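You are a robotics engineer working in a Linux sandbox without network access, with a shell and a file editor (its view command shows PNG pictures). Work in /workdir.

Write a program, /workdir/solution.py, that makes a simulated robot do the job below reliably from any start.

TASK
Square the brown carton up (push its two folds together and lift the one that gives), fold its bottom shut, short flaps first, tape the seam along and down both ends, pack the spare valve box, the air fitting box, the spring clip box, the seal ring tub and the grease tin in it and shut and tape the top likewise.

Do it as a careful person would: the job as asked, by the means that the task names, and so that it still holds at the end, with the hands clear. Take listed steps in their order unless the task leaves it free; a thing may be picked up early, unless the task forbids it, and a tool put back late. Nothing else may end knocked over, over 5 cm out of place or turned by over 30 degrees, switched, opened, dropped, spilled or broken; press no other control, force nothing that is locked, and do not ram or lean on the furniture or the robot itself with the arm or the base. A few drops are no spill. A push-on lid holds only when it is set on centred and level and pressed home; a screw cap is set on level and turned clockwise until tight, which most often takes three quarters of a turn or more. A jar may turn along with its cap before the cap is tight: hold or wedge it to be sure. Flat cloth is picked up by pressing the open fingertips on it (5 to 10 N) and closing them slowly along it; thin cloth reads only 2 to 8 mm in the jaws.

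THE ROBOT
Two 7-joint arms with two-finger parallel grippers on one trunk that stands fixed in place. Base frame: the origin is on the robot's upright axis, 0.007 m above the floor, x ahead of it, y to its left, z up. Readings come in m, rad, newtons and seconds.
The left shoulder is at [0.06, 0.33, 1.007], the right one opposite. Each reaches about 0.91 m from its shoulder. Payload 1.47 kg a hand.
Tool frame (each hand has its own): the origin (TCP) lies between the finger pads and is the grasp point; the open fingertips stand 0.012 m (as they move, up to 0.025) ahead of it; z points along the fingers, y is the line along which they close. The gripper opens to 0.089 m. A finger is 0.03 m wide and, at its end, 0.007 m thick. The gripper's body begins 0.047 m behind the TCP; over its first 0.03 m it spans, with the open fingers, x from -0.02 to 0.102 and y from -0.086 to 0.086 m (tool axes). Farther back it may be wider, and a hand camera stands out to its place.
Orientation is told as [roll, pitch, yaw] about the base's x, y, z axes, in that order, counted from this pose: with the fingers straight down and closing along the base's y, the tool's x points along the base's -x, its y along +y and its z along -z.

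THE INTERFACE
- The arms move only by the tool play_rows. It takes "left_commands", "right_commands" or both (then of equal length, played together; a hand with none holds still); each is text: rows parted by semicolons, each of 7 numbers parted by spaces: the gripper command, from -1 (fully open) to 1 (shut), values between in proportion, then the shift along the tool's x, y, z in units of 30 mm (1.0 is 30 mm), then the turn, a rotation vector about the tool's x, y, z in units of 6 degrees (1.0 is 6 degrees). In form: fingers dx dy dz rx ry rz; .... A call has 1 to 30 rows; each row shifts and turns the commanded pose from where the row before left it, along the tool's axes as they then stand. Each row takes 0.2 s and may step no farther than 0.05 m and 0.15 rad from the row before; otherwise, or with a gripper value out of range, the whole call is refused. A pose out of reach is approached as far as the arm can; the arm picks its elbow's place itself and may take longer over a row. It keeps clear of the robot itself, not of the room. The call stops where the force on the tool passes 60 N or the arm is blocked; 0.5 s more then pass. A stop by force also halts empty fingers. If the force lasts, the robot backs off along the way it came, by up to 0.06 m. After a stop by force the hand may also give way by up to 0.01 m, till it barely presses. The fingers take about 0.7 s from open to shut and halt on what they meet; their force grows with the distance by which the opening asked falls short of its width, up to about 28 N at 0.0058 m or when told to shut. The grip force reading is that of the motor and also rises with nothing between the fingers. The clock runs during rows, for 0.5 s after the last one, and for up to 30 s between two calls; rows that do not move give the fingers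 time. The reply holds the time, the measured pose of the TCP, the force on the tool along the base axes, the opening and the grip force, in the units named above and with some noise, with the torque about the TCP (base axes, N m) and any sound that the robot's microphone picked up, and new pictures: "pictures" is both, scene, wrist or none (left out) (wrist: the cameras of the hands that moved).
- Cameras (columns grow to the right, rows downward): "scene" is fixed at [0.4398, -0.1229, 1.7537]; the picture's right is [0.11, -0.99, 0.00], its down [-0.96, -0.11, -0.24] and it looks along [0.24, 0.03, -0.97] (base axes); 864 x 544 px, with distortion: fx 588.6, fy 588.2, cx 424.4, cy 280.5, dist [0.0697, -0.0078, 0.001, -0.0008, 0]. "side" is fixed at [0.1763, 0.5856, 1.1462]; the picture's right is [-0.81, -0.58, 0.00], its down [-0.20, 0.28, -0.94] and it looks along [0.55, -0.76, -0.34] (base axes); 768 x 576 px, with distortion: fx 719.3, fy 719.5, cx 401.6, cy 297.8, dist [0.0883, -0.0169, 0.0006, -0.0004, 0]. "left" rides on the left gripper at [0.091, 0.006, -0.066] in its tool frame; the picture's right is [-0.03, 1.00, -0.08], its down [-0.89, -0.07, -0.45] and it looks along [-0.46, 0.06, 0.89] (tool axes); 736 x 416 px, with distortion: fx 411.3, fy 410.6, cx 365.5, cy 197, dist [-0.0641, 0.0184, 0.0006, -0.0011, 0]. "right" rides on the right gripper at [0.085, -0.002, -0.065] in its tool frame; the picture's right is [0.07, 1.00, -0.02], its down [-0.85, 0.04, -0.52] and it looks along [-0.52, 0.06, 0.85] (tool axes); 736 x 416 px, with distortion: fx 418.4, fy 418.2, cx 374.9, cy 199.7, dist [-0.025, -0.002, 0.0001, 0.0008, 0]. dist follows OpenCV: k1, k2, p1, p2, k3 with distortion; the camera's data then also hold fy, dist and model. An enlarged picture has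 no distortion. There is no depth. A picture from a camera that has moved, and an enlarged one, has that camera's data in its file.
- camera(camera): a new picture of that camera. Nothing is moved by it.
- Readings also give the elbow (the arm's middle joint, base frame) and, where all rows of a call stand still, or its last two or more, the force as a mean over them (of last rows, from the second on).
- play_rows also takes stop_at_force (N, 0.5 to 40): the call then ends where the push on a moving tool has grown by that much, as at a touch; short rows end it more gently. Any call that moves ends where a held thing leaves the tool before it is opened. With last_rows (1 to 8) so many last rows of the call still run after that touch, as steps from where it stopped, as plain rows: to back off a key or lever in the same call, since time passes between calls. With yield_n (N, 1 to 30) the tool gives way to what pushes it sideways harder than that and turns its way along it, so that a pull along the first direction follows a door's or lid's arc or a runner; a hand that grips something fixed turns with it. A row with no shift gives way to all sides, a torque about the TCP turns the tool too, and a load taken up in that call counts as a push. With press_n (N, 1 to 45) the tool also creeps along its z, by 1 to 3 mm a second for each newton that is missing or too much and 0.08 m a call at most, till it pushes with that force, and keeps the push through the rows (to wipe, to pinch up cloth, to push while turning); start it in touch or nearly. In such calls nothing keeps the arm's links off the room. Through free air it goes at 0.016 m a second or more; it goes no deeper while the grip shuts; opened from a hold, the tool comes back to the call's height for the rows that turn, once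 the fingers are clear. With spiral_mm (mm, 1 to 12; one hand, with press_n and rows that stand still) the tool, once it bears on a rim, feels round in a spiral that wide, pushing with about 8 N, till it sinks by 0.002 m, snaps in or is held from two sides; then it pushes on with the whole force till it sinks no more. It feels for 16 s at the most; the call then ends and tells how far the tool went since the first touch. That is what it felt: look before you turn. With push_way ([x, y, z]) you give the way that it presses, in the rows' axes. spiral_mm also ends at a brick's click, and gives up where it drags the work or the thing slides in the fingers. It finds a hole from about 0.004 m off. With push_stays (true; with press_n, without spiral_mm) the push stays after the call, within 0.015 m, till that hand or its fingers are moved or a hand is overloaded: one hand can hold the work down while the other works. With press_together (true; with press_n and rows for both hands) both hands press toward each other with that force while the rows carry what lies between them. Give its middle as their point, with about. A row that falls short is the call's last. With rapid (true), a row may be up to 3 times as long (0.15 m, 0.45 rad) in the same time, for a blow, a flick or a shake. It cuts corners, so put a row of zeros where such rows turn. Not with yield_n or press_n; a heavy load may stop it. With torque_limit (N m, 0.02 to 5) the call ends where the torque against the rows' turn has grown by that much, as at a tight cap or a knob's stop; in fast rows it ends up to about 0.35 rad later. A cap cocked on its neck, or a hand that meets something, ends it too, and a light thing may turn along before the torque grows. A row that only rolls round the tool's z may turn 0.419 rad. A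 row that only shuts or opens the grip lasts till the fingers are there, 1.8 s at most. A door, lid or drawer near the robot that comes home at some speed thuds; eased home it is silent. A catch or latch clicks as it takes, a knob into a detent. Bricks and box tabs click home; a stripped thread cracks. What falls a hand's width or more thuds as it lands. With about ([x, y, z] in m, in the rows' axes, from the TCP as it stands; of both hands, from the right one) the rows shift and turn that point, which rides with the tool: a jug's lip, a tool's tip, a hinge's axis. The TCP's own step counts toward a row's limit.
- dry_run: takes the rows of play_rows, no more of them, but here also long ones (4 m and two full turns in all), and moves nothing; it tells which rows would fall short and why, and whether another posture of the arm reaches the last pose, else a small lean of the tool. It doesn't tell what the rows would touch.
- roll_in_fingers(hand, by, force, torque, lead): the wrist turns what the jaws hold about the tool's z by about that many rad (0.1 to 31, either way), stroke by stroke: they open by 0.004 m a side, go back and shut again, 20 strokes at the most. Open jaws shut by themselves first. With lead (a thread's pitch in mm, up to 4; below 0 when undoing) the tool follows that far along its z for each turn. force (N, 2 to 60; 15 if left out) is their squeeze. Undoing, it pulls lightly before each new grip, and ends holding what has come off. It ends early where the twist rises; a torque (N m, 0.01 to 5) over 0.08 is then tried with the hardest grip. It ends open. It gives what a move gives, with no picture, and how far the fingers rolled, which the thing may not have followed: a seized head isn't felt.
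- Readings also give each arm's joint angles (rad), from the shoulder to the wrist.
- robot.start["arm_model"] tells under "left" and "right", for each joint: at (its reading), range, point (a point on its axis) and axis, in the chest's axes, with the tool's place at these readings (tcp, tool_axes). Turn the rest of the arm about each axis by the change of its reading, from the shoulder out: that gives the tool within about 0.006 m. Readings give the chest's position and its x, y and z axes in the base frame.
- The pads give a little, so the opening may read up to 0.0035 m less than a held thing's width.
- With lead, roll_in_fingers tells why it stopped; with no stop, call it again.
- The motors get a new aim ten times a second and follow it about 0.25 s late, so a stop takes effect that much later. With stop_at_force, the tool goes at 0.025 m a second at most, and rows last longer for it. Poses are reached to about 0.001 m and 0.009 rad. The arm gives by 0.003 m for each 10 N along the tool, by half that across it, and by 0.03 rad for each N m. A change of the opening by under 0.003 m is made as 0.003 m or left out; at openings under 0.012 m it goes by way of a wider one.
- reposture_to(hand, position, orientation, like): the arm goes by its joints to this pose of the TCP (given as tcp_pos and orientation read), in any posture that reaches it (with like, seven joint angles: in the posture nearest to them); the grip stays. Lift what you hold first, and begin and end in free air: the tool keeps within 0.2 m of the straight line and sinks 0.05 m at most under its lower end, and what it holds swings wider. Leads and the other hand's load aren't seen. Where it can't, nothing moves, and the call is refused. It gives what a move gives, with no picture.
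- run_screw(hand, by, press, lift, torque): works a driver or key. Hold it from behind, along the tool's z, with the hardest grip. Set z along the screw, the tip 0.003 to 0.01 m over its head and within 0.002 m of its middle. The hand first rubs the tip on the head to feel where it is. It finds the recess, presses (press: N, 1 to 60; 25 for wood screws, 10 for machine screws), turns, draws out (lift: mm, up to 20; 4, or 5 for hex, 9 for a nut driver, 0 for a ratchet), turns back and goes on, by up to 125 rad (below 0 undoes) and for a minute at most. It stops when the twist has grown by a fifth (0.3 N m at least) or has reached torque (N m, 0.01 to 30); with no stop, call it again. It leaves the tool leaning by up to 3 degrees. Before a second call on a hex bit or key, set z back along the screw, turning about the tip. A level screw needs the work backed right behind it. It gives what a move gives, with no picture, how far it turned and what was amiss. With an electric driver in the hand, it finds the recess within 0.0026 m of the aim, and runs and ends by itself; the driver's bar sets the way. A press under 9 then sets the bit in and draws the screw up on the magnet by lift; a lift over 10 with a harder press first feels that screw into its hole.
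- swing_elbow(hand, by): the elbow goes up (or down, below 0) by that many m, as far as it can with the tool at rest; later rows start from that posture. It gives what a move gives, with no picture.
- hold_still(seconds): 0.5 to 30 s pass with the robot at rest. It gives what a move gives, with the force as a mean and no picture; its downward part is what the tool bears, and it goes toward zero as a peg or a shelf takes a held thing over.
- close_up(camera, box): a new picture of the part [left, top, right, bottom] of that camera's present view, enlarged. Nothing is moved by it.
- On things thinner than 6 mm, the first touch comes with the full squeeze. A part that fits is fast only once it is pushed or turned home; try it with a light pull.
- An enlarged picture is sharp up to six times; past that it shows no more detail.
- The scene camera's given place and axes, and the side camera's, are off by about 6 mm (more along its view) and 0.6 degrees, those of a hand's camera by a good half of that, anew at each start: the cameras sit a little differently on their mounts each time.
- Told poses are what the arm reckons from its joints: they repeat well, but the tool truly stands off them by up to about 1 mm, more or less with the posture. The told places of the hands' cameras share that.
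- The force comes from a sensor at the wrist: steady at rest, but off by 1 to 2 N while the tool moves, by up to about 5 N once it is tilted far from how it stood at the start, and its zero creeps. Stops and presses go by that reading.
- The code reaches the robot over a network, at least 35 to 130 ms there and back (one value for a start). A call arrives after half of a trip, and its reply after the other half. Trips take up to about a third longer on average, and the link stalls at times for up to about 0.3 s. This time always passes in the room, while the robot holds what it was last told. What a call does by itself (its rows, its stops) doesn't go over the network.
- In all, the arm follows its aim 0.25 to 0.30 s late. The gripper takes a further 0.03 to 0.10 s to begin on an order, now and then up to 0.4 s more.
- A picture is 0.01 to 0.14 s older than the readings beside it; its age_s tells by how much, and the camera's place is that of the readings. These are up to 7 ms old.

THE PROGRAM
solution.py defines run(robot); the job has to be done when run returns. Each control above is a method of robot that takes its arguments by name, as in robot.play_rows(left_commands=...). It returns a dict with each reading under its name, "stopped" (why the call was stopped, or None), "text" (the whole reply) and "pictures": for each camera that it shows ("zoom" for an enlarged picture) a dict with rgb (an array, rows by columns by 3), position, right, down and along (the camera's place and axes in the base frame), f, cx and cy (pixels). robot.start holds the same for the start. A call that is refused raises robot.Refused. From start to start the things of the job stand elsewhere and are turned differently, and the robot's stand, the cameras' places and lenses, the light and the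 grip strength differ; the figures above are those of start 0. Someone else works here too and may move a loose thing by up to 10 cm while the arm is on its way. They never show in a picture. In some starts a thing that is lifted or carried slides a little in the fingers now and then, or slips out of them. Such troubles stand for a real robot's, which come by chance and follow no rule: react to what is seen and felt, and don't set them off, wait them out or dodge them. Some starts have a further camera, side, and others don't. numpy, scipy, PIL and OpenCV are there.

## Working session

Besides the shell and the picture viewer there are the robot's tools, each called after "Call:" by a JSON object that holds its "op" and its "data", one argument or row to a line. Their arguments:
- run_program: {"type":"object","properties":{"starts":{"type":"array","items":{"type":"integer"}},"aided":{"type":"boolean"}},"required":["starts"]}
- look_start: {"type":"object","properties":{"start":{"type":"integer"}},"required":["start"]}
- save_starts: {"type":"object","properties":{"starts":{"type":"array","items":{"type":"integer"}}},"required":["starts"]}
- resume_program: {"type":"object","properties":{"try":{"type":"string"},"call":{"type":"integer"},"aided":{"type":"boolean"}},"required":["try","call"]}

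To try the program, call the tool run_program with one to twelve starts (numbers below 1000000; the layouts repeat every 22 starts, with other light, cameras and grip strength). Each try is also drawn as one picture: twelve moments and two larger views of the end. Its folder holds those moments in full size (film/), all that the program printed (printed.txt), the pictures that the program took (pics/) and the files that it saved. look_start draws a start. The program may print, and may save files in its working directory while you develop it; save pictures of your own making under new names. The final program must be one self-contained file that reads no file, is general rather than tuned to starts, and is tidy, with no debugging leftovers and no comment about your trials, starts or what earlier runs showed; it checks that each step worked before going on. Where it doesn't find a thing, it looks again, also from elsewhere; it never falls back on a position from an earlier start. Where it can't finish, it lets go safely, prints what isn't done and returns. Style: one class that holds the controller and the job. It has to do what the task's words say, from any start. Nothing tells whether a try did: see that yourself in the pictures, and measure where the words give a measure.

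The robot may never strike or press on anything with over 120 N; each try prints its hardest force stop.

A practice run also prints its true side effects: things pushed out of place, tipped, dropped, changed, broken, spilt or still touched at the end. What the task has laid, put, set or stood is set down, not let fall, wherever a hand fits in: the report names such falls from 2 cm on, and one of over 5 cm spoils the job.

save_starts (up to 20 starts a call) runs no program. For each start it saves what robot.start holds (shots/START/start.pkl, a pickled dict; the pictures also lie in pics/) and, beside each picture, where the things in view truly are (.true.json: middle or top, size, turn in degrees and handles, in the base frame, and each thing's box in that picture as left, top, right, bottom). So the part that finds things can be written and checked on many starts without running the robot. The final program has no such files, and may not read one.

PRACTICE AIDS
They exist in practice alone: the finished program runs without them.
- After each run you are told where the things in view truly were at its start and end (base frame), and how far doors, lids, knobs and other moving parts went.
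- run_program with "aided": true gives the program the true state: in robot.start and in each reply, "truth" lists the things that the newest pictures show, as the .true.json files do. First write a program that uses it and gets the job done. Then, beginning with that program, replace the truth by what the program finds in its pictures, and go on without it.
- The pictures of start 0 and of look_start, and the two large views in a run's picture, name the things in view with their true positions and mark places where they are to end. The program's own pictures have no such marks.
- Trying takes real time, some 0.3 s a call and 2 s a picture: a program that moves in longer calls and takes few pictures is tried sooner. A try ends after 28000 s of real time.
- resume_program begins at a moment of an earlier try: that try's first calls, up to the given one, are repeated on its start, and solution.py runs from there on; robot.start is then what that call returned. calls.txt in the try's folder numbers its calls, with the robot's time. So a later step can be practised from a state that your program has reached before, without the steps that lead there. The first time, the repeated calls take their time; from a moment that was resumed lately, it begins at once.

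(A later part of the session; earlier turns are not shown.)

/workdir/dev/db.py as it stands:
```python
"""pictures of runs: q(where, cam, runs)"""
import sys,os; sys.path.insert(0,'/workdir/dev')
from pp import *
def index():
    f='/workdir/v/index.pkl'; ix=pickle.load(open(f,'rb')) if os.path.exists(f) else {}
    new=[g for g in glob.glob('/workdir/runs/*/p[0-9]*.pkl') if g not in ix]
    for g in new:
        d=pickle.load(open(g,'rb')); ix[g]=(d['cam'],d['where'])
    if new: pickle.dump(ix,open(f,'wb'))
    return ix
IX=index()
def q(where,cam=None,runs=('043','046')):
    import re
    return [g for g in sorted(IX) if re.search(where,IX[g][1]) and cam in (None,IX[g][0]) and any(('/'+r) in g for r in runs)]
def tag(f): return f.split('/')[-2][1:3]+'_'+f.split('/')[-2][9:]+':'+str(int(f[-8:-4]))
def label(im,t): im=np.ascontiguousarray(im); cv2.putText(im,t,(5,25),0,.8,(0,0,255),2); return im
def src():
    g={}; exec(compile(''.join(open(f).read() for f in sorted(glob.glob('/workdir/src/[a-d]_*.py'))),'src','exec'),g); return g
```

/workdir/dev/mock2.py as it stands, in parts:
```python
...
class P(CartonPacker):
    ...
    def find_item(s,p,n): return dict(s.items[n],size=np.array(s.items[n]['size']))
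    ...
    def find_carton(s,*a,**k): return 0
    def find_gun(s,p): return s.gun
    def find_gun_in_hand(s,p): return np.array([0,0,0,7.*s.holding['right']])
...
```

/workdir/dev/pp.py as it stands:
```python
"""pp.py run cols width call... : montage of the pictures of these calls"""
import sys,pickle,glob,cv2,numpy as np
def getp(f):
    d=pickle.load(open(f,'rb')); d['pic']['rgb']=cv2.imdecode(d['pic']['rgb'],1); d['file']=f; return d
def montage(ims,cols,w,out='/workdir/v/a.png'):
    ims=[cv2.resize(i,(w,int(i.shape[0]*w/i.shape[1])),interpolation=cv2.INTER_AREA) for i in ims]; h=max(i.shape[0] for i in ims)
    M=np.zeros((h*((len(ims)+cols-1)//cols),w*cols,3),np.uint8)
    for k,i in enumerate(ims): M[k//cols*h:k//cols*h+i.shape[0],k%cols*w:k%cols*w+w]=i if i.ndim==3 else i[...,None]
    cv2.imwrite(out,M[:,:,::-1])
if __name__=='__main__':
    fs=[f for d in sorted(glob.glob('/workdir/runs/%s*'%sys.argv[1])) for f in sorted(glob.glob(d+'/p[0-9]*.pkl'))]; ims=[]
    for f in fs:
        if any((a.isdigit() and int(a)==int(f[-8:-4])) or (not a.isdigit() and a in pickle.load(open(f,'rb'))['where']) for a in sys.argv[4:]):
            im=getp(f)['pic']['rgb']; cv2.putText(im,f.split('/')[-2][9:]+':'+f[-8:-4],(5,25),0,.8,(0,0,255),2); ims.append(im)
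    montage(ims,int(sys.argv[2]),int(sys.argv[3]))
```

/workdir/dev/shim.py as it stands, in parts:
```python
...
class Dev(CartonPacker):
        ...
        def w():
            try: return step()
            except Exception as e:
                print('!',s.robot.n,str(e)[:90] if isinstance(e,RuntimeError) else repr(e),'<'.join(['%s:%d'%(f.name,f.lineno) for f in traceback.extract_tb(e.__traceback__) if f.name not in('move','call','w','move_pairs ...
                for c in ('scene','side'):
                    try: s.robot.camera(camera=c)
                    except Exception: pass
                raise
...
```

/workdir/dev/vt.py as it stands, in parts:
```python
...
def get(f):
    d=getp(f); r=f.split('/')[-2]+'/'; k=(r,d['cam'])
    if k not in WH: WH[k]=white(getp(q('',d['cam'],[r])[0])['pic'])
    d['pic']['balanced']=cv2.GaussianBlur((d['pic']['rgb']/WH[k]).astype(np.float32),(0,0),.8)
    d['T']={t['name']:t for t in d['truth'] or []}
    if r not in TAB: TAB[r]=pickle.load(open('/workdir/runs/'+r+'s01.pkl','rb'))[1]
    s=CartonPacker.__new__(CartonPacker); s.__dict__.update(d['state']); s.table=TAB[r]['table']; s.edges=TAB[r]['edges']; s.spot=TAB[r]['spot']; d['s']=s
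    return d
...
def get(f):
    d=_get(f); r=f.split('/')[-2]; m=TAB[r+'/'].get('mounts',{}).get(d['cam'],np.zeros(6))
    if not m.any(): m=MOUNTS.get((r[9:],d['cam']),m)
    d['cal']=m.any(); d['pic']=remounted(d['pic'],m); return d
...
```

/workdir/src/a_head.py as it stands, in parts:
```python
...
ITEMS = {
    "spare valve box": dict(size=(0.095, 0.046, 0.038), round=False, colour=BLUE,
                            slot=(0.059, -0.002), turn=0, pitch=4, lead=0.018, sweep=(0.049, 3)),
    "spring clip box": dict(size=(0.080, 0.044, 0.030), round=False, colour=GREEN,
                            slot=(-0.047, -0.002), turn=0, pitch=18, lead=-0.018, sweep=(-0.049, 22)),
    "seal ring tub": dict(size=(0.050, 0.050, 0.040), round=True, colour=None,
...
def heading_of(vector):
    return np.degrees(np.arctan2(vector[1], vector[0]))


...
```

```bash
cd /workdir && sed -n 400,810p src/d_job.py
```

```text
            point = self.foot + part * (self.spot - self.foot) - 0.02 * level(heading - 90)
            return self.clasp(point + (self.middle + HALF_HEIGHT - 0.012 + lift) * Z, heading, 40, 0, gap)

        for hand, pose in zip(HANDS[::-1], hands(0, 0.022, 0.07)[::-1]):
            self.travel(hand, pose)
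            self.opening[hand] = 0
        self.move_pairs([hands(0, 0.022, 0.04), hands(0, 0.022), hands(0, -0.001)], speed=0.04)
        self.move_pairs([hands(part, -0.001) for part in np.linspace(0, 1, 11)], speed=0.1, spin=25)
        self.move_pairs([hands(1, 0.025)], speed=0.05)
        self.move_pairs([hands(1, 0.06, 0.1)])
        self.foot, self.heading = self.spot, ACROSS
        self.look_at_carton(shut=True)

    def stand_bottom_up(self):
        if self.middle == ON_SIDE:
            self.square_up()
            self.tip_over(ON_FLAPS)
        self.turn_askew()

    def stand_upright(self):
        if self.middle == ON_FLAPS:
            self.turn_across()
            self.tip_over(ON_SIDE, ON_BOTTOM)
        elif self.middle == ON_SIDE:
            self.look_at_sleeve()
            self.tip_over(ON_BOTTOM)
        self.turn_askew()

    # ------------------------------------------------------------------------------------------ folding the flaps

    def on_short_flap(self, end, angle, radius, across):
        """A point on the outside of the near (1) or far (-1) short flap, and the normal there."""
        out = end * level(self.heading)
        normal = cos(angle) * out + sin(angle) * Z
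        hinge = self.at(end * (HALF_LENGTH + BOARD / 2), across, self.middle + HALF_HEIGHT - SHORT_DROP)
        return hinge + radius * (cos(angle) * Z - sin(angle) * out) + BOARD / 2 * normal, normal

    def on_long_flap(self, hand, angle, inset=None, gap=0):
        """The pose of a hand on its long flap: on the edge, firmly enough to lead it by friction, or inset from it."""
        if hand == "left":
            side, along, rotation = 1, 0.07, tool(self.heading - 90, 0, -20)
        else:
            side, along, rotation = -1, -0.03, tool(self.heading + 90, -22)
        radius = FLAP - (inset or np.interp(angle, [0, 30, 60, 90], [0.0095, 0.0055, 0.0025, 0.0005]))
        across = HALF_WIDTH + BOARD / 2 + (BOARD / 2 + gap) * cos(angle) - radius * sin(angle)
        height = self.middle + HALF_HEIGHT + radius * cos(angle) + (BOARD / 2 + gap) * sin(angle)
        return placed(self.at(along, side * across, height), rotation)

    def fold_shut(self):
        """Folds the four flaps that stand up. It ends with the left hand pressing on the seam."""
        def near_flap(angle, gap=0):
            point, normal = self.on_short_flap(1, angle, np.interp(angle, [20, 55], [0.068, 0.045]), -0.027)
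            return touching(point + gap * normal, normal, tool(self.heading - 180, 50))

        def far_flap(angle, gap=0):
            point, normal = self.on_short_flap(-1, angle, np.interp(angle, [0, 90], [0.062, 0.076]), -0.036)
            rotation = tool(self.heading + 90, -12, np.interp(angle, [0, 48], [18, 0]))
            return placed(point + gap * normal, rotation, np.array([0.0135, -0.046, 0.012]))

        # Both short flaps go down together; the open right hand then spans the gap and holds the two.
        self.travel("right", shifted(far_flap(0, 0.024), 0.08 * Z))
        self.fingers("right", OPEN)
        self.travel("left", shifted(near_flap(0, 0.016), 0.07 * Z))
        self.fingers("left", 0)
        self.move(left=near_flap(0, 0.016), right=far_flap(0, 0.024), speed=0.1)
        angles = [(0, 0), (15, 15), (32, 28), (50, 38), (68, 48), (85, 60), (100, 75), (100, 90)]
        self.move_pairs([(near_flap(near), far_flap(far)) for near, far in angles]
                        + [(near_flap(100), far_flap(90, -0.011))], speed=0.05)
        self.shift("left", 0.03 * Z + 0.02 * level(self.heading), 0.12 * Z + 0.04 * level(self.heading))

        # Half folded, the left long flap keeps the short ones down, and the right hand is free for its own.
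        self.move(left=shifted(self.on_long_flap("left", 0), 0.04 * Z))
        self.move(left=[self.on_long_flap("left", angle) for angle in (0, 5, 15, 30, 40, 50)], speed=0.045)
        self.shift("right", -0.12 * self.aim["right"][1][:, 2], speed=0.12)
        self.opening["right"] = 0
        self.move(right=shifted(self.on_long_flap("right", 0), 0.03 * Z), speed=0.05)
        self.move(right=[self.on_long_flap("right", angle) for angle in (0, 5, 15, 30, 45, 60, 75, 84, 70, 55)],
                  speed=0.045)
        self.close_seam()

    def shut_long_flaps(self):
        """Shuts the long flaps anew, which have been folded before."""
        for hand in HANDS[::-1]:
            self.travel(hand, shifted(self.on_long_flap(hand, 10, 0.01, 0.01), 0.05 * Z))
            self.opening[hand] = 0
            self.move(**{hand: [self.on_long_flap(hand, angle, 0.01, 0.005) for angle in (10, 30, 50)]}, speed=0.06)
        self.close_seam()

    def close_seam(self):
        """Shuts the right long flap by its face, which leaves the seam free for the left hand and its flap."""
        self.move(right=[self.on_long_flap("right", *step) for step in
                         ((48, 0.028, 0.006), (62, 0.03, 0.002), (76, 0.032), (90, 0.032))], speed=0.045)
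        if self.move(left=[self.on_long_flap("left", angle) for angle in (60, 75, 90)], stop_at_force=18):
            raise RuntimeError("a long flap jammed")
        self.shift("left", -0.007 * Z, speed=0.04)
        self.shift("right", 0.03 * Z, 0.1 * Z + 0.1 * level(self.heading + 90))
        self.hold_seam()

    def hold_seam(self):
        """Makes the left hand press firmly on the shut flaps; a stop of either arm takes that pressure off."""
        self.shift("left", (self.force("left")[2] - 20) / STIFFNESS * Z, speed=0.04)
        proud = self.pose("left")[0][2] - self.on_long_flap("left", 90)[0][2]
        if not -0.007 < proud < 0.008:
            raise RuntimeError("the flaps are not shut flat")
        self.seam_held = True

    # ---------------------------------------------------------------------------------------------------- taping

    def holding_gun(self, gun):
        """The pose of the right hand that gives the gun a pose."""
        position, rotation = self.gun_in_hand
        return gun[0] + gun[1] @ position, gun[1] @ rotation

    def roller_at(self, along, height, slope, across=0):
        """The pose that puts the roller at a point by the seam, with the handle rising at a slope along it."""
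        back = cos(slope) * level(self.heading) + sin(slope) * Z
        side = level(self.heading + 90)
        point = self.at(along, across, self.middle + HALF_HEIGHT + BOARD / 2 + height)
        return self.holding_gun((point, np.column_stack([-back, np.cross(back, side), side])))

    def carrying_pose(self):
        return np.array([0.6, -0.5, self.table + 0.27]), tool(-20, 40)

    def take_gun(self):
        """Takes up the gun by its handle."""
        self.gun_in_hand = grip_on_gun()
        for _ in range(6):
            self.look_for_gun()
            if self.gun[1][2, 2] < 0:
                raise RuntimeError("the tape gun lies upside down")
            if not self.within_reach("right", shifted(self.holding_gun(self.gun), 0.05 * Z)):
                self.pull_gun()
            elif self.look_closely_at_gun():
                grip = self.holding_gun(self.gun)
                self.opening["right"] = 0.05
                self.move(right=shifted(grip, 0.045 * Z), speed=0.1)
                self.move(right=grip, stop_at_force=4)
                if np.linalg.norm(self.pose("right")[0] - grip[0]) < 0.005:
                    self.fingers("right", 0)
                    self.gun_as_gripped = self.find_gun_in_hand(self.picture("right", open_hand=False))
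                    if self.has_hold("right") and self.gun_as_gripped is not None:
                        self.holding["right"] = True
                        self.shift("right", 0.06 * Z, speed=0.05)
                        self.move(right=[shifted(grip, 0.12 * Z - 0.05 * X), self.carrying_pose()])
                        return
                self.fingers("right", 0.05)
                self.shift("right", 0.08 * Z)
        raise RuntimeError("the tape gun could not be taken up")

    def measure_gun_in_hand(self):
        slip = self.find_gun_in_hand(self.picture("right", open_hand=False))
        if slip is None:
            raise RuntimeError("the tape gun sits askew in the fingers")
        self.gun_in_hand = grip_on_gun(*(slip - self.gun_as_gripped))

    def pull_gun(self):
        """Slides the gun nearer: by its handle if it lies crosswise, which turns it too, or else by its roll."""
        origin, axes = self.gun
        outward = level(self.bearing("right", origin + axes @ GUN_HUB))
        crosswise = outward @ axes[:, 1]
        if abs(crosswise) > 0.5:
            top, to_edge = [-0.215, GUN_GRIP[1], 0.012], 0.014
            way = -0.06 * unit(outward + np.sign(crosswise) * axes[:, 1])
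        else:
            top, to_edge, way = GUN_HUB, 0.053, -0.07 * outward
        self.drag("right", self.hooking("right", origin + axes @ top, to_edge, way), way)

    def place_for_gun(self):
        """The pose in which the gun was found, or the nearest to it that the arm reaches."""
        home, axes = self.gun_home
        middle = home + axes @ GUN_MIDDLE
        nearer = -level(self.bearing("right", middle))
        choices = itertools.product(np.arange(0, 0.2, 0.01), range(-60, 61, 6))
        for distance, twist in sorted(choices, key=lambda choice: np.hypot((choice[0] / 0.04) ** 2, (choice[1] / 25) ** 2)):
            rotation = turn(Z, twist) @ axes
            place = middle + distance * nearer - rotation @ GUN_MIDDLE, rotation
            if self.within_reach("right", shifted(self.holding_gun(place), 0.05 * Z)):
                return place
        raise RuntimeError("the tape gun's place is out of reach")

    def put_gun_back(self):
        pose = self.holding_gun(self.place_for_gun())
        self.travel("right", self.carrying_pose())
        self.move(right=[shifted(pose, 0.12 * Z - 0.05 * X), shifted(pose, 0.035 * Z)], speed=0.15)
        self.move(right=shifted(pose, 0.001 * Z), speed=0.03)
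        self.holding["right"] = False
        self.fingers("right", 0.05)
        self.shift("right", 0.05 * Z, 0.08 * Z - 0.04 * X)

    def roll_on_wall(self, end, slope, *heights):
        """Presses the roller on the near (1) or far (-1) wall at height after height; returns the along aimed at."""
        along = end * (HALF_LENGTH + BOARD + ROLLER + 0.012)
        self.move(right=self.roller_at(along, heights[0], slope), speed=0.1)
        self.gun_weight, opening, push = self.force("right"), self.now["right_opening"], 0
        for height in heights:
            for _ in range(8):
                along -= end * np.clip((6.5 - push) * (1 / STIFFNESS + GUN_GIVE * sin(slope) ** 2), -0.004, 0.012)
                self.roll((along, height, slope))
                push = end * (self.force("right") - self.gun_weight) @ level(self.heading)
                pried = self.now["right_opening"] > opening + 0.0009  # a weak grip passes on no more
                if push > (4.3 if pried else 5.7):
                    break
            else:
                raise RuntimeError("the roller did not bear on the carton's end")
        return along

    def roll_on_seam(self, height, *stops):
        """Rolls from stop to stop, each an along and a slope, and keeps up the push; returns the height aimed at."""
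        for along, slope in stops:
            for _ in range(3):
                self.roll((along, height, slope))
                push = np.linalg.norm(self.force("right") - self.gun_weight)
                height += np.clip((push - 8) * (1 / STIFFNESS + GUN_GIVE * cos(slope) ** 2), -0.005, 0.004)
                if push > 5.5:
                    break
            else:
                raise RuntimeError("the roller did not bear on the seam")
        return height

    def roll(self, *way):
        self.move(right=[self.roller_at(*point) for point in way], speed=0.04, spin=20)

    def lay_strip(self):
        """Lays one strip up the far end, along the seam and down the near end, and cuts it."""
        end = HALF_LENGTH + BOARD
        self.travel("right", self.roller_at(-0.16, 0.02, 81, -0.14), POSTURE_TAPE)
        self.measure_gun_in_hand()
        self.hold_seam()
        self.move(right=[self.roller_at(-0.165, -0.052, 81, -0.1), self.roller_at(-0.165, -0.052, 81)], speed=0.15)
        far = self.roll_on_wall(-1, 81, -0.052)
        self.roll((far, -0.008, 76), (-end - 0.008, 0.003, 74), (-end - 0.004, ROLLER, 73), (-end + 0.006, ROLLER, 73))
        height = self.roll_on_seam(0.007, (-end + 0.014, 73), (-0.075, 73), (-0.025, 73))

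        # Tape and roller hold the flaps now; the left hand makes way, and then steadies the carton from the side.
        pin = placed(self.at(0, 0.025, self.middle + HALF_HEIGHT), tool(90, -30))
        lifted = shifted(self.aim["left"], 0.06 * Z + 0.01 * level(self.heading))
        self.seam_held = False
        self.move(left=[lifted, shifted(lifted, 0.12 * level(self.heading - 90)), shifted(pin, 0.05 * Z + 0.16 * Y)])
        self.roll_on_seam(height, (0.02, 66), (0.07, 58), (end - 0.008, 42))
        self.move(left=shifted(pin, 0.025 * Z))
        self.move(left=shifted(pin, -0.012 * Z), speed=0.04)
        self.roll((end, ROLLER, 40), (end + 0.02, ROLLER, 40))
        near = self.roll_on_wall(1, 39, -0.012, -0.033, -0.053)

        # Raising the handle brings the blade to the wall.
        self.sounds = []
        for slope in (44, 48, 51, 54):
            self.roll((near + 0.003, -0.053, slope))
            if "snap" in self.sounds:
                break
        self.move(right=[self.roller_at(0.165, -0.05, 45), self.roller_at(0.165, 0.04, 50), self.roller_at(0.12, 0.1, 50, -0.03)],
                  left=[self.aim["left"], shifted(pin, 0.05 * Z), shifted(pin, 0.1 * Z + 0.15 * Y)], speed=0.13)

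    def tape_seam(self):
        """Tapes the seam; once more if the tape is not seen all along."""
        strips = 0
        while self.seam_held or not self.tape_is_laid():
            if strips == 2:
                raise RuntimeError("the tape does not lie all along the seam and down both ends")
            if not self.seam_held:
                self.shut_long_flaps()
            self.look_at_seam()
            self.take_gun()
            self.lay_strip()
            self.put_gun_back()
            strips += 1

    def tidy_gun(self):
        """Puts the gun back if it is not where it belongs."""
        self.look_for_gun()
        (origin, axes), (home, home_axes) = self.gun, self.place_for_gun()
        if (np.linalg.norm(origin - home + (axes - home_axes) @ GUN_MIDDLE) > 0.02
                or abs(wrap(heading_of(axes[:, 0]) - heading_of(home_axes[:, 0]))) > 10):
            self.take_gun()
            self.put_gun_back()

    # --------------------------------------------------------------------------------------------------- packing

    def pack(self):
        """Packs the items that are left, while the right hand backs the carton."""
        for name in ITEMS:
            if name not in self.packed:
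                self.look_for_items()
                self.pack_item(name)
        self.leave_carton()
        self.look_at_carton(shut=False)

    def pack_item(self, name):
        kind, carton = ITEMS[name], self.standing_carton()
        for _ in range(8):
            grip = self.plan_grip(self.items[name], self.others(name) + [carton], [kind["pitch"]], kind["lead"], 0)
            if not grip:
                self.leave_carton()
                self.rearrange([name], carton)
                continue
            self.back_up_carton()
            if self.pick(name, *grip, kind["lead"]):
                self.put_in(name)
                return
        raise RuntimeError(f"the {name} could not be packed")

    def backing_pose(self):
        """The pose in which the right fingertips lie against the carton's near long wall."""
        return placed(self.at(0, -HALF_WIDTH - BOARD - 0.001, 0.08), tool(self.heading - 90, 60), np.array([0.0145, 0, 0.012]))

    def backs_carton(self):
        return np.linalg.norm(self.aim["right"][0] - self.backing_pose()[0]) < 0.02

    def back_up_carton(self):
        """Sets the right hand against the carton, so that it cannot be pushed that way."""
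        away, pose = level(self.heading - 90), self.backing_pose()
        if not self.backs_carton():
            self.travel("right", shifted(pose, 0.17 * Z - 0.06 * away))
            self.opening["right"] = OPEN
            self.move(right=shifted(pose, -0.03 * away))
        self.move(right=pose, speed=0.04)

    def leave_carton(self):
        if self.backs_carton():
            self.shift("right", -0.06 * level(self.heading - 90), 0.17 * Z)

    def put_in(self, name):
        """Carries the held item over the flaps, lowers it into the middle of the carton and on into its slot."""
        kind, far = ITEMS[name], self.heading - 180
        item = dict(self.items[name], foot=self.at(*kind["slot"], 2 * BOARD))
        slot = self.grip_pose(item, far + kind["turn"], kind["pitch"], kind["lead"])
        gate = (self.at(0, 0, 0.275), tool(far, 18))
        self.move(left=(self.aim["left"][0] * [0.9, 1, 0] + gate[0][2] * Z, tool(heading_of(self.aim["left"][1][:, 0]), 18)))
        self.move(left=[self.halfway(gate), gate])
        self.move(left=[shifted(gate, -0.08 * Z), shifted(slot, 0.07 * Z), shifted(slot, 0.055 * Z)], speed=0.1)
        self.set_down(item, slot)
        self.packed.append(name)
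        del self.items[name]
        self.move(left=shifted(slot, 0.045 * Z), speed=0.08)
        if kind["sweep"]:
            self.sweep(item, *kind["sweep"])
        self.move(left=[shifted(slot, 0.07 * Z), shifted(gate, -0.08 * Z), gate], speed=0.12)

    def sweep(self, item, along, pitch):
        """Pushes a box over to the near long wall; the fingers rise as they go, so that they do not wedge it."""
        _, width, height = item["size"]

        def finger(across, lift, roll):
            point = self.at(along, across, height + lift + 0.0155 * sin(pitch))
            return placed(point, tool(self.heading - 180, pitch, roll))

        self.fingers("left", 0)
        start, end = width / 2 + 0.015, width + 0.01 - HALF_WIDTH
        self.move(left=finger(start, 0.022, 11), speed=0.08)
        self.move(left=[finger(start, -0.008, 11), finger(start - 0.008, -0.008, 4), finger(end, -0.002, -8)],
                  stop_at_force=7)
        self.move(left=[finger(end + 0.01, 0.002, -8), finger(0, 0.025, 0)], speed=0.08)

    # --------------------------------------------------------------------------------------------------- the job

    def steps(self):
        """The steps of the job, each with how often it may be begun."""
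        return [("find the things", self.get_bearings, 2),
                ("make room", self.make_room, 6),
                ("square the carton up", self.stand_bottom_up, 4),
                ("fold the bottom shut", self.fold_shut, 1),
                ("tape the bottom", self.tape_seam, 4),
                ("stand it upright", self.stand_upright, 3),
                ("pack the items", self.pack, 8),
                ("fold the top shut", self.fold_shut, 1),
                ("tape the top", self.tape_seam, 4),
                ("put the tape gun back", self.tidy_gun, 3)]

    def persist(self, step, tries):
        """Does a step; where that fails, the hands let go, and it is begun anew."""
        for _ in range(tries - 1):
            try:
                return step()
            except RuntimeError:
                self.let_go("right")
                if not self.seam_held:
                    self.let_go("left")
        return step()

    def let_go(self, hand):
        """Sets down what a hand holds, and takes the hand up and away."""
        if hand == "left" and self.holding[hand]:
            self.shift(hand, (self.table - self.aim[hand][0][2]) * Z, stop_at_force=3)
            self.holding[hand] = False
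            self.fingers(hand, self.now["left_opening"] + 0.012)
        ways = [shifted(self.aim[hand], rise * Z) for rise in np.arange(0, self.table + 0.34 - self.aim[hand][0][2], 0.02)]
        self.move(**{hand: [pose for pose in ways if self.within_reach(hand, pose)][-1:]}, speed=0.12)
        if self.holding[hand]:
            self.shift(hand, 0.08 * Z - 0.03 * X)
            self.put_gun_back()
        self.rest(hand)

    def do_job(self):
        steps = self.steps()
        for done, (_, step, tries) in enumerate(steps):
            try:
                self.persist(step, tries)
            except (RuntimeError, self.robot.Refused) as error:
                print(f"Stopped: {error}. Not done:", "; ".join(name for name, *_ in steps[done:]))
                break
        for hand in HANDS[::-1]:
            try:
                self.let_go(hand)
            except (RuntimeError, self.robot.Refused) as error:
                print(f"The {hand} hand is not clear: {error}.")
```

```bash
cd /workdir && cat dev/ed.py dev/vt.py dev/shim.py dev/sum.sh && ls && ls runs 2>/dev/null | tail -20
```

```text
import glob
def rep(a,b,n=1):
    hit=0
    for f in sorted(glob.glob('/workdir/src/*.py'))+['/workdir/dev/shim.py','/workdir/dev/mock2.py']:
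        s=open(f).read()
        if a in s: hit+=s.count(a); open(f,'w').write(s.replace(a,b))
    if hit!=n: print('!!',hit,'hits for',a[:70])
def redef(name,text):
    """replace a method or function by name"""
    import re
    for f in sorted(glob.glob('/workdir/src/*.py')):
        s=open(f).read(); m=re.search(r'^( *)def %s\('%name,s,re.M)
        if m and len(m.group(1))<=4:
            e=re.compile(r'\n\n+(?= {0,%d}\S)'%len(m.group(1))).search(s,m.end())
            end=e.start() if e else len(s.rstrip('\n'))
            new=s[:m.start()]+text.strip('\n')+s[end:] if text.strip() else s[:m.start()].rstrip('\n')+s[end:]
            open(f,'w').write(new); return
    print('!! no def',name)
"""offline harness for the vision"""
import sys,json,time; sys.path.insert(0,'/workdir/dev')
from db import *
G_=src(); globals().update({k:v for k,v in G_.items() if not k.startswith('__')})
np.set_printoptions(precision=2,suppress=True,linewidth=220)
J=lambda v,k=1:'['+' '.join('%.*f'%(k,x) for x in v)+']'
def white(p):
    P=np.array([(x,y,.76) for x in np.arange(.55,.85,.01) for y in np.arange(-.65,.3,.01)]); uv=project(p,P).round().astype(int)
    ok=(uv>=0).all(1)&(uv<p['rgb'].shape[1::-1]).all(1); c=p['rgb'][uv[ok,1],uv[ok,0]]; m=c.min(1)
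    return np.median(c[m>=.85*np.percentile(m,85)],0)
WH={};TAB={}
def get(f):
    d=getp(f); r=f.split('/')[-2]+'/'; k=(r,d['cam'])
    if k not in WH: WH[k]=white(getp(q('',d['cam'],[r])[0])['pic'])
    d['pic']['balanced']=cv2.GaussianBlur((d['pic']['rgb']/WH[k]).astype(np.float32),(0,0),.8)
    d['T']={t['name']:t for t in d['truth'] or []}
    if r not in TAB: TAB[r]=pickle.load(open('/workdir/runs/'+r+'s01.pkl','rb'))[1]
    s=CartonPacker.__new__(CartonPacker); s.__dict__.update(d['state']); s.table=TAB[r]['table']; s.edges=TAB[r]['edges']; s.spot=TAB[r]['spot']; d['s']=s
    return d
def draw(p,P,c=(0,255,255),im=None):
    im=p['rgb'].copy() if im is None else im
    u=project(p,P); h=u[cv2.convexHull(u.astype(np.float32),returnPoints=False)[:,0]]
    cv2.polylines(im,[(h*16).astype(np.int32)],True,c,1,cv2.LINE_AA,4); return im
def dots(im,u,c=(255,0,255)):
    u=np.round(u).astype(int); ok=(u>=0).all(1)&(u<im.shape[1::-1]).all(1); im[u[ok,1],u[ok,0]]=c; return im
MOUNTS=pickle.load(open('/workdir/v/mounts.pkl','rb'))
_get=get
def get(f):
    d=_get(f); r=f.split('/')[-2]; m=TAB[r+'/'].get('mounts',{}).get(d['cam'],np.zeros(6))
    if not m.any(): m=MOUNTS.get((r[9:],d['cam']),m)
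    d['cal']=m.any(); d['pic']=remounted(d['pic'],m); return d
_get2=get
def get(f):
    if int(f.split('/')[-2][:3])<48: return _get2(f)
    d=getp(f); s=CartonPacker.__new__(CartonPacker); s.__dict__.update(d['state']); d['s']=s; c=d['cam']
    d['pic']['balanced']=cv2.GaussianBlur((d['pic']['rgb']/(s.whites[c] if c in s.whites else white(d['pic']))).astype(np.float32),(0,0),.8)
    d['pic']=remounted(d['pic'],s.mounts.get(c,np.zeros(6))); d['T']={t['name']:t for t in d['truth'] or []}; d['cal']=True; return d
def G(run,start,call): return get('/workdir/runs/%03d_start%d/p%04d.pkl'%(run,start,call))


import sys, pickle, traceback
np.set_printoptions(precision=4,suppress=True,linewidth=200)
J=lambda v,k=1:'['+' '.join('%.*f'%(k,x) for x in v)+']'
class Spy:
    def __init__(s,robot): s.r=robot; s.start=robot.start; s.Refused=robot.Refused; s.n=0; s.seen={}; s.last=robot.start
    def __getattr__(s,control):
        def go(**k):
            P=s.P
            try: r=getattr(s.r,control)(**k); s.n+=1
            except s.Refused as e: s.n+=1; print(s.n,'REFUSED',str(e)[:250],k.get('like'),file=TRACE); raise
            f=sys._getframe(2); names=[]
            while f and f.f_code.co_name not in('persist','do_job','w'):
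                if f.f_code.co_name not in ('move','move_pairs','shift','reposture','picture','<lambda>','pictures_from','<genexpr>','overlook_carton'): names.append('%s:%d'%(f.f_code.co_name,f.f_lineno))
                f=f.f_back
            where='<'.join(names[:3])
            for t in r.get('truth',[]): s.seen[t['name']]=t
            if 'left_tcp_pos' in r: s.last=r
            L=s.last; A=np.array
            hands=[h for h in HANDS if h+'_commands' in k or k.get('hand')==h or (control!='camera' and np.linalg.norm(L[h+'_wrist_force'])>6)]
            notes=' | '.join(l for l in r['text'].split('\n') if l and not l.startswith(('left_','right_','chest','clock')) and 'joints allow' not in l and 'as was asked' not in l)+' TOUCH'*('as was asked' in r['text'])
            print(s.n,'%.0f'%L['clock'],where,*['%s p%s F%s o%.1f/%.0f q%s'%(h[0],J(A(L[h+'_tcp_pos'])*1e3,0),J(L[h+'_wrist_force']),L[h+'_opening']*1e3,L[h+'_finger_force'],J(L[h+'_joint angles'])) for h in hands],notes[:140] if control!='camera' else k['camera'],file=TRACE)
            if control=='camera':
                p=dict(r['pictures'][k['camera']]); p['rgb']=cv2.imencode('.png',p['rgb'])[1]
                pickle.dump(dict(pic=p,cam=k['camera'],where=where,truth=r.get('truth'),state={k:v for k,v in P.__dict__.items() if k not in ('robot','now','dbg','dbg0')},pose={h:P.pose(h) for h in HANDS}),open('p%04d.pkl'%s.n,'wb'))
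            return r
        return go
class Dev(CartonPacker):
    def T(s,n): return next((t for t in s.now.get('truth',[]) if t['name']==n),None)
    def log(s,*a): print(' ',s.robot.n,*a)
    def state(s): return {t['name'].replace('brown carton ','').replace(' flap','').replace(' bottom','B').replace(' top','T'):t['now'] for t in s.now.get('truth',[]) if abs(t.get('now',0))>1}
    def persist(s,step,tries):
        s.k=getattr(s,'k',-1)+1
        if s.k>LAST: return
        print('STEP',s.k,step.__name__,'call',s.robot.n,'t %.0f'%s.now['clock'])
        def w():
            try: return step()
            except Exception as e:
                print('!',s.robot.n,str(e)[:90] if isinstance(e,RuntimeError) else repr(e),'<'.join(['%s:%d'%(f.name,f.lineno) for f in traceback.extract_tb(e.__traceback__) if f.name not in('move','call','w','move_pairs','shift','reposture')][::-1][:3]))
                for c in ('scene','side'):
                    try: s.robot.camera(camera=c)
                    except Exception: pass
                raise
        super().persist(w,tries)
        if s.k==0: s.log('table %.4f'%s.table,s.spot,[(round(heading_of(n)),round(float(d),3)) for n,d in s.edges])
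        if s.k==len(s.steps())-1: print('END',s.robot.n,'t %.0f'%s.now['clock'])
    def find_item(s,p,n):
        r=super().find_item(p,n); t=s.T(n)
        if not r: s.log('no',n)
        elif t and np.linalg.norm(r['foot'][:2]-t['centre'][:2])>.005: s.log('item err',n,J((r['foot'][:2]-t['centre'][:2])*1e3))
        return r
    def find_sleeve(s,*p):
        a=super().find_sleeve(*p); s.log('sleeve',a and '%.1f'%a,J(s.foot[:2]*1e3,0),'%.1f share %.2f'%(s.heading,s.dbg[0]),s.state()); return a
    def find_carton(s,p,shut):
        f,h=s.foot,s.heading; a=super().find_carton(p,shut); t=s.T('brown carton inside')
        s.log('carton',a and '%.1f'%a,'moved',J((s.foot-f)[:2]*1e3),'%.1f share %.2f'%(s.heading-h,s.dbg[0]),*(['err',J((s.foot[:2]-t['top'][:2])*1e3),'%.1f'%(wrap(2*(s.heading-t['yaw']))/2)] if t else [])); return a
    def shows_tape(s,*a):
        r=super().shows_tape(*a); s.log('tape',r,J(s.dbg,2)); return r
    def find_gun_in_hand(s,p):
        r=super().find_gun_in_hand(p); s.log('inhand',r is not None and J(r*[1e3,1e3,1e3,1])); return r
    def find_gun(s,p):
        r=super().find_gun(p); s.log('gun',r and (J((r[0]+r[1]@GUN_MIDDLE)[:2]*1e3,0),round(heading_of(r[1][:,0])),round(r[1][2,2]))); return r
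def run(robot):
    global TRACE
    sys.stdout=open('log.txt','w',buffering=1); TRACE=open('trace.txt','w',buffering=1)
    spy=Spy(robot); spy.P=Dev(spy); spy.P.do_job()
#!/bin/bash
# sum.sh run : one line per start
cd /workdir; date +%d-%H:%M; for d in $(ls -d runs/$1* | sort -V); do echo "== ${d#*start} $(grep STEP $d/log.txt | tail -1 | cut -d' ' -f2) $(grep ^END $d/log.txt)"; grep "^Stopped\|^The \|^!" $d/log.txt | sed 's/Not done.*//' | cut -c1-170; done
dev
pics
runs
shots
solution.py
src
start0
v
049_start123
049_start124
050_start125
050_start126
050_start127
050_start128
050_start129
050_start130
050_start131
050_start134
050_start136
050_start146
051_start128
051_start129
051_start131
051_start132
051_start133
051_start135
051_start137
051_start138
```

```bash
cd /workdir; cat dev/t22.py
```

```text
import sys; sys.path.insert(0,'dev')
from vt import *
from multiprocessing import Pool
cv2.setNumThreads(1)
N='seal ring tub'
def job(f):
    d=get(f); s=d['s']; p=d['pic']
    c=np.array(d['T'][N]['centre'][:2]) if N in d['T'] else s.items[N]['foot'][:2] if N in s.items else None
    if N in s.packed: c=np.array([9,9.])
    if c is None: return
    vis=in_view(p,project(p,np.array([*c,s.table+.04])+.03*RING)).all()
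    it=s.find_item(p,N)
    return tag(f),d['where'][:9],vis,float(s.dbg),it and np.linalg.norm(it['foot'][:2]-c),it and J(it['foot'][:2],3)
fs=[f for f in q('look_for_items','left',sys.argv[1:])+q('^look_closely:','left',sys.argv[1:]) if '050_start131' not in f]
with Pool(2) as P: R=[r for r in P.map(job,fs) if r]
print(len(R),'missed',[(r[0],r[1][5:],round(r[3],3)) for r in R if r[2] and r[4] is None]); print('false',[(r[0],round(r[3],3),round(float(r[4]),3),r[5]) for r in R if r[4] and r[4]>.008])
```

```bash
cd /workdir && cp -r src v/src_051 && cat dev/db.py && nproc && cat > dev/t26.py <<'E'
"""regression of all finders on stored pictures; prints results to a pickle for comparison"""
import sys; sys.path.insert(0,'dev')
from vt import *
from multiprocessing import Pool
cv2.setNumThreads(1)
def job(f):
    d=get(f); s=d['s']; p=d['pic']; w=d['where']; out={}
    s.pose=lambda h: d['pose'][h]
    if w.startswith(('take_gun','measure_gun')):
        r=s.find_gun_in_hand(p); out['inhand']=None if r is None else r*[1e3,1e3,1e3,1]
    elif w.startswith(('look_for_gun','look_closely_at_gun')):
        r=s.find_gun(p); out['gun']=r and np.array([*(r[0][:2]*1e3),heading_of(r[1][:,0]),r[1][2,2]])
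    elif w.startswith('look_at_carton') or w.startswith('look_at_seam'):
        shut=not('turn_askew' in w or 'pack' in w)
        r=s.find_carton(p,shut); out['carton']=None if r is None else np.array([*(s.foot[:2]*1e3),s.heading,100*s.dbg[0]])
    elif w.startswith('look_for_items') and (int(f[-8:-4])%3==0):
        for n in ITEMS:
            if n not in s.packed and ITEMS[n]['colour']:
                r=s.find_item(p,n); out[n]=r and np.array([*(r['foot'][:2]*1e3),r['size'][1]*1e3,100*r['share']])
    return [((tag(f),k),v) for k,v in out.items()]
fs=q('','',sys.argv[2:]) if 0 else sorted(sum([glob.glob('/workdir/runs/%s*/p*.pkl'%r) for r in sys.argv[2:]],[]))
with Pool(2) as P: R=dict(sum(P.map(job,fs,8),[]))
pickle.dump(R,open('v/reg_%s.pkl'%sys.argv[1],'wb')); print(len(R),sum(v is None for v in R.values()))
E
time python3 dev/t26.py old 050 051
```

```text
"""pictures of runs: q(where, cam, runs)"""
import sys,os; sys.path.insert(0,'/workdir/dev')
from pp import *
def index():
    f='/workdir/v/index.pkl'; ix=pickle.load(open(f,'rb')) if os.path.exists(f) else {}
    new=[g for g in glob.glob('/workdir/runs/*/p[0-9]*.pkl') if g not in ix]
    for g in new:
        d=pickle.load(open(g,'rb')); ix[g]=(d['cam'],d['where'])
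    if new: pickle.dump(ix,open(f,'wb'))
    return ix
IX=index()
def q(where,cam=None,runs=('043','046')):
    import re
    return [g for g in sorted(IX) if re.search(where,IX[g][1]) and cam in (None,IX[g][0]) and any(('/'+r) in g for r in runs)]
def tag(f): return f.split('/')[-2][1:3]+'_'+f.split('/')[-2][9:]+':'+str(int(f[-8:-4]))
def label(im,t): im=np.ascontiguousarray(im); cv2.putText(im,t,(5,25),0,.8,(0,0,255),2); return im
def src():
    g={}; exec(compile(''.join(open(f).read() for f in sorted(glob.glob('/workdir/src/[a-d]_*.py'))),'src','exec'),g); return g
2
708 2
real	1m26.976s
user	2m40.419s
sys	0m2.477s
```

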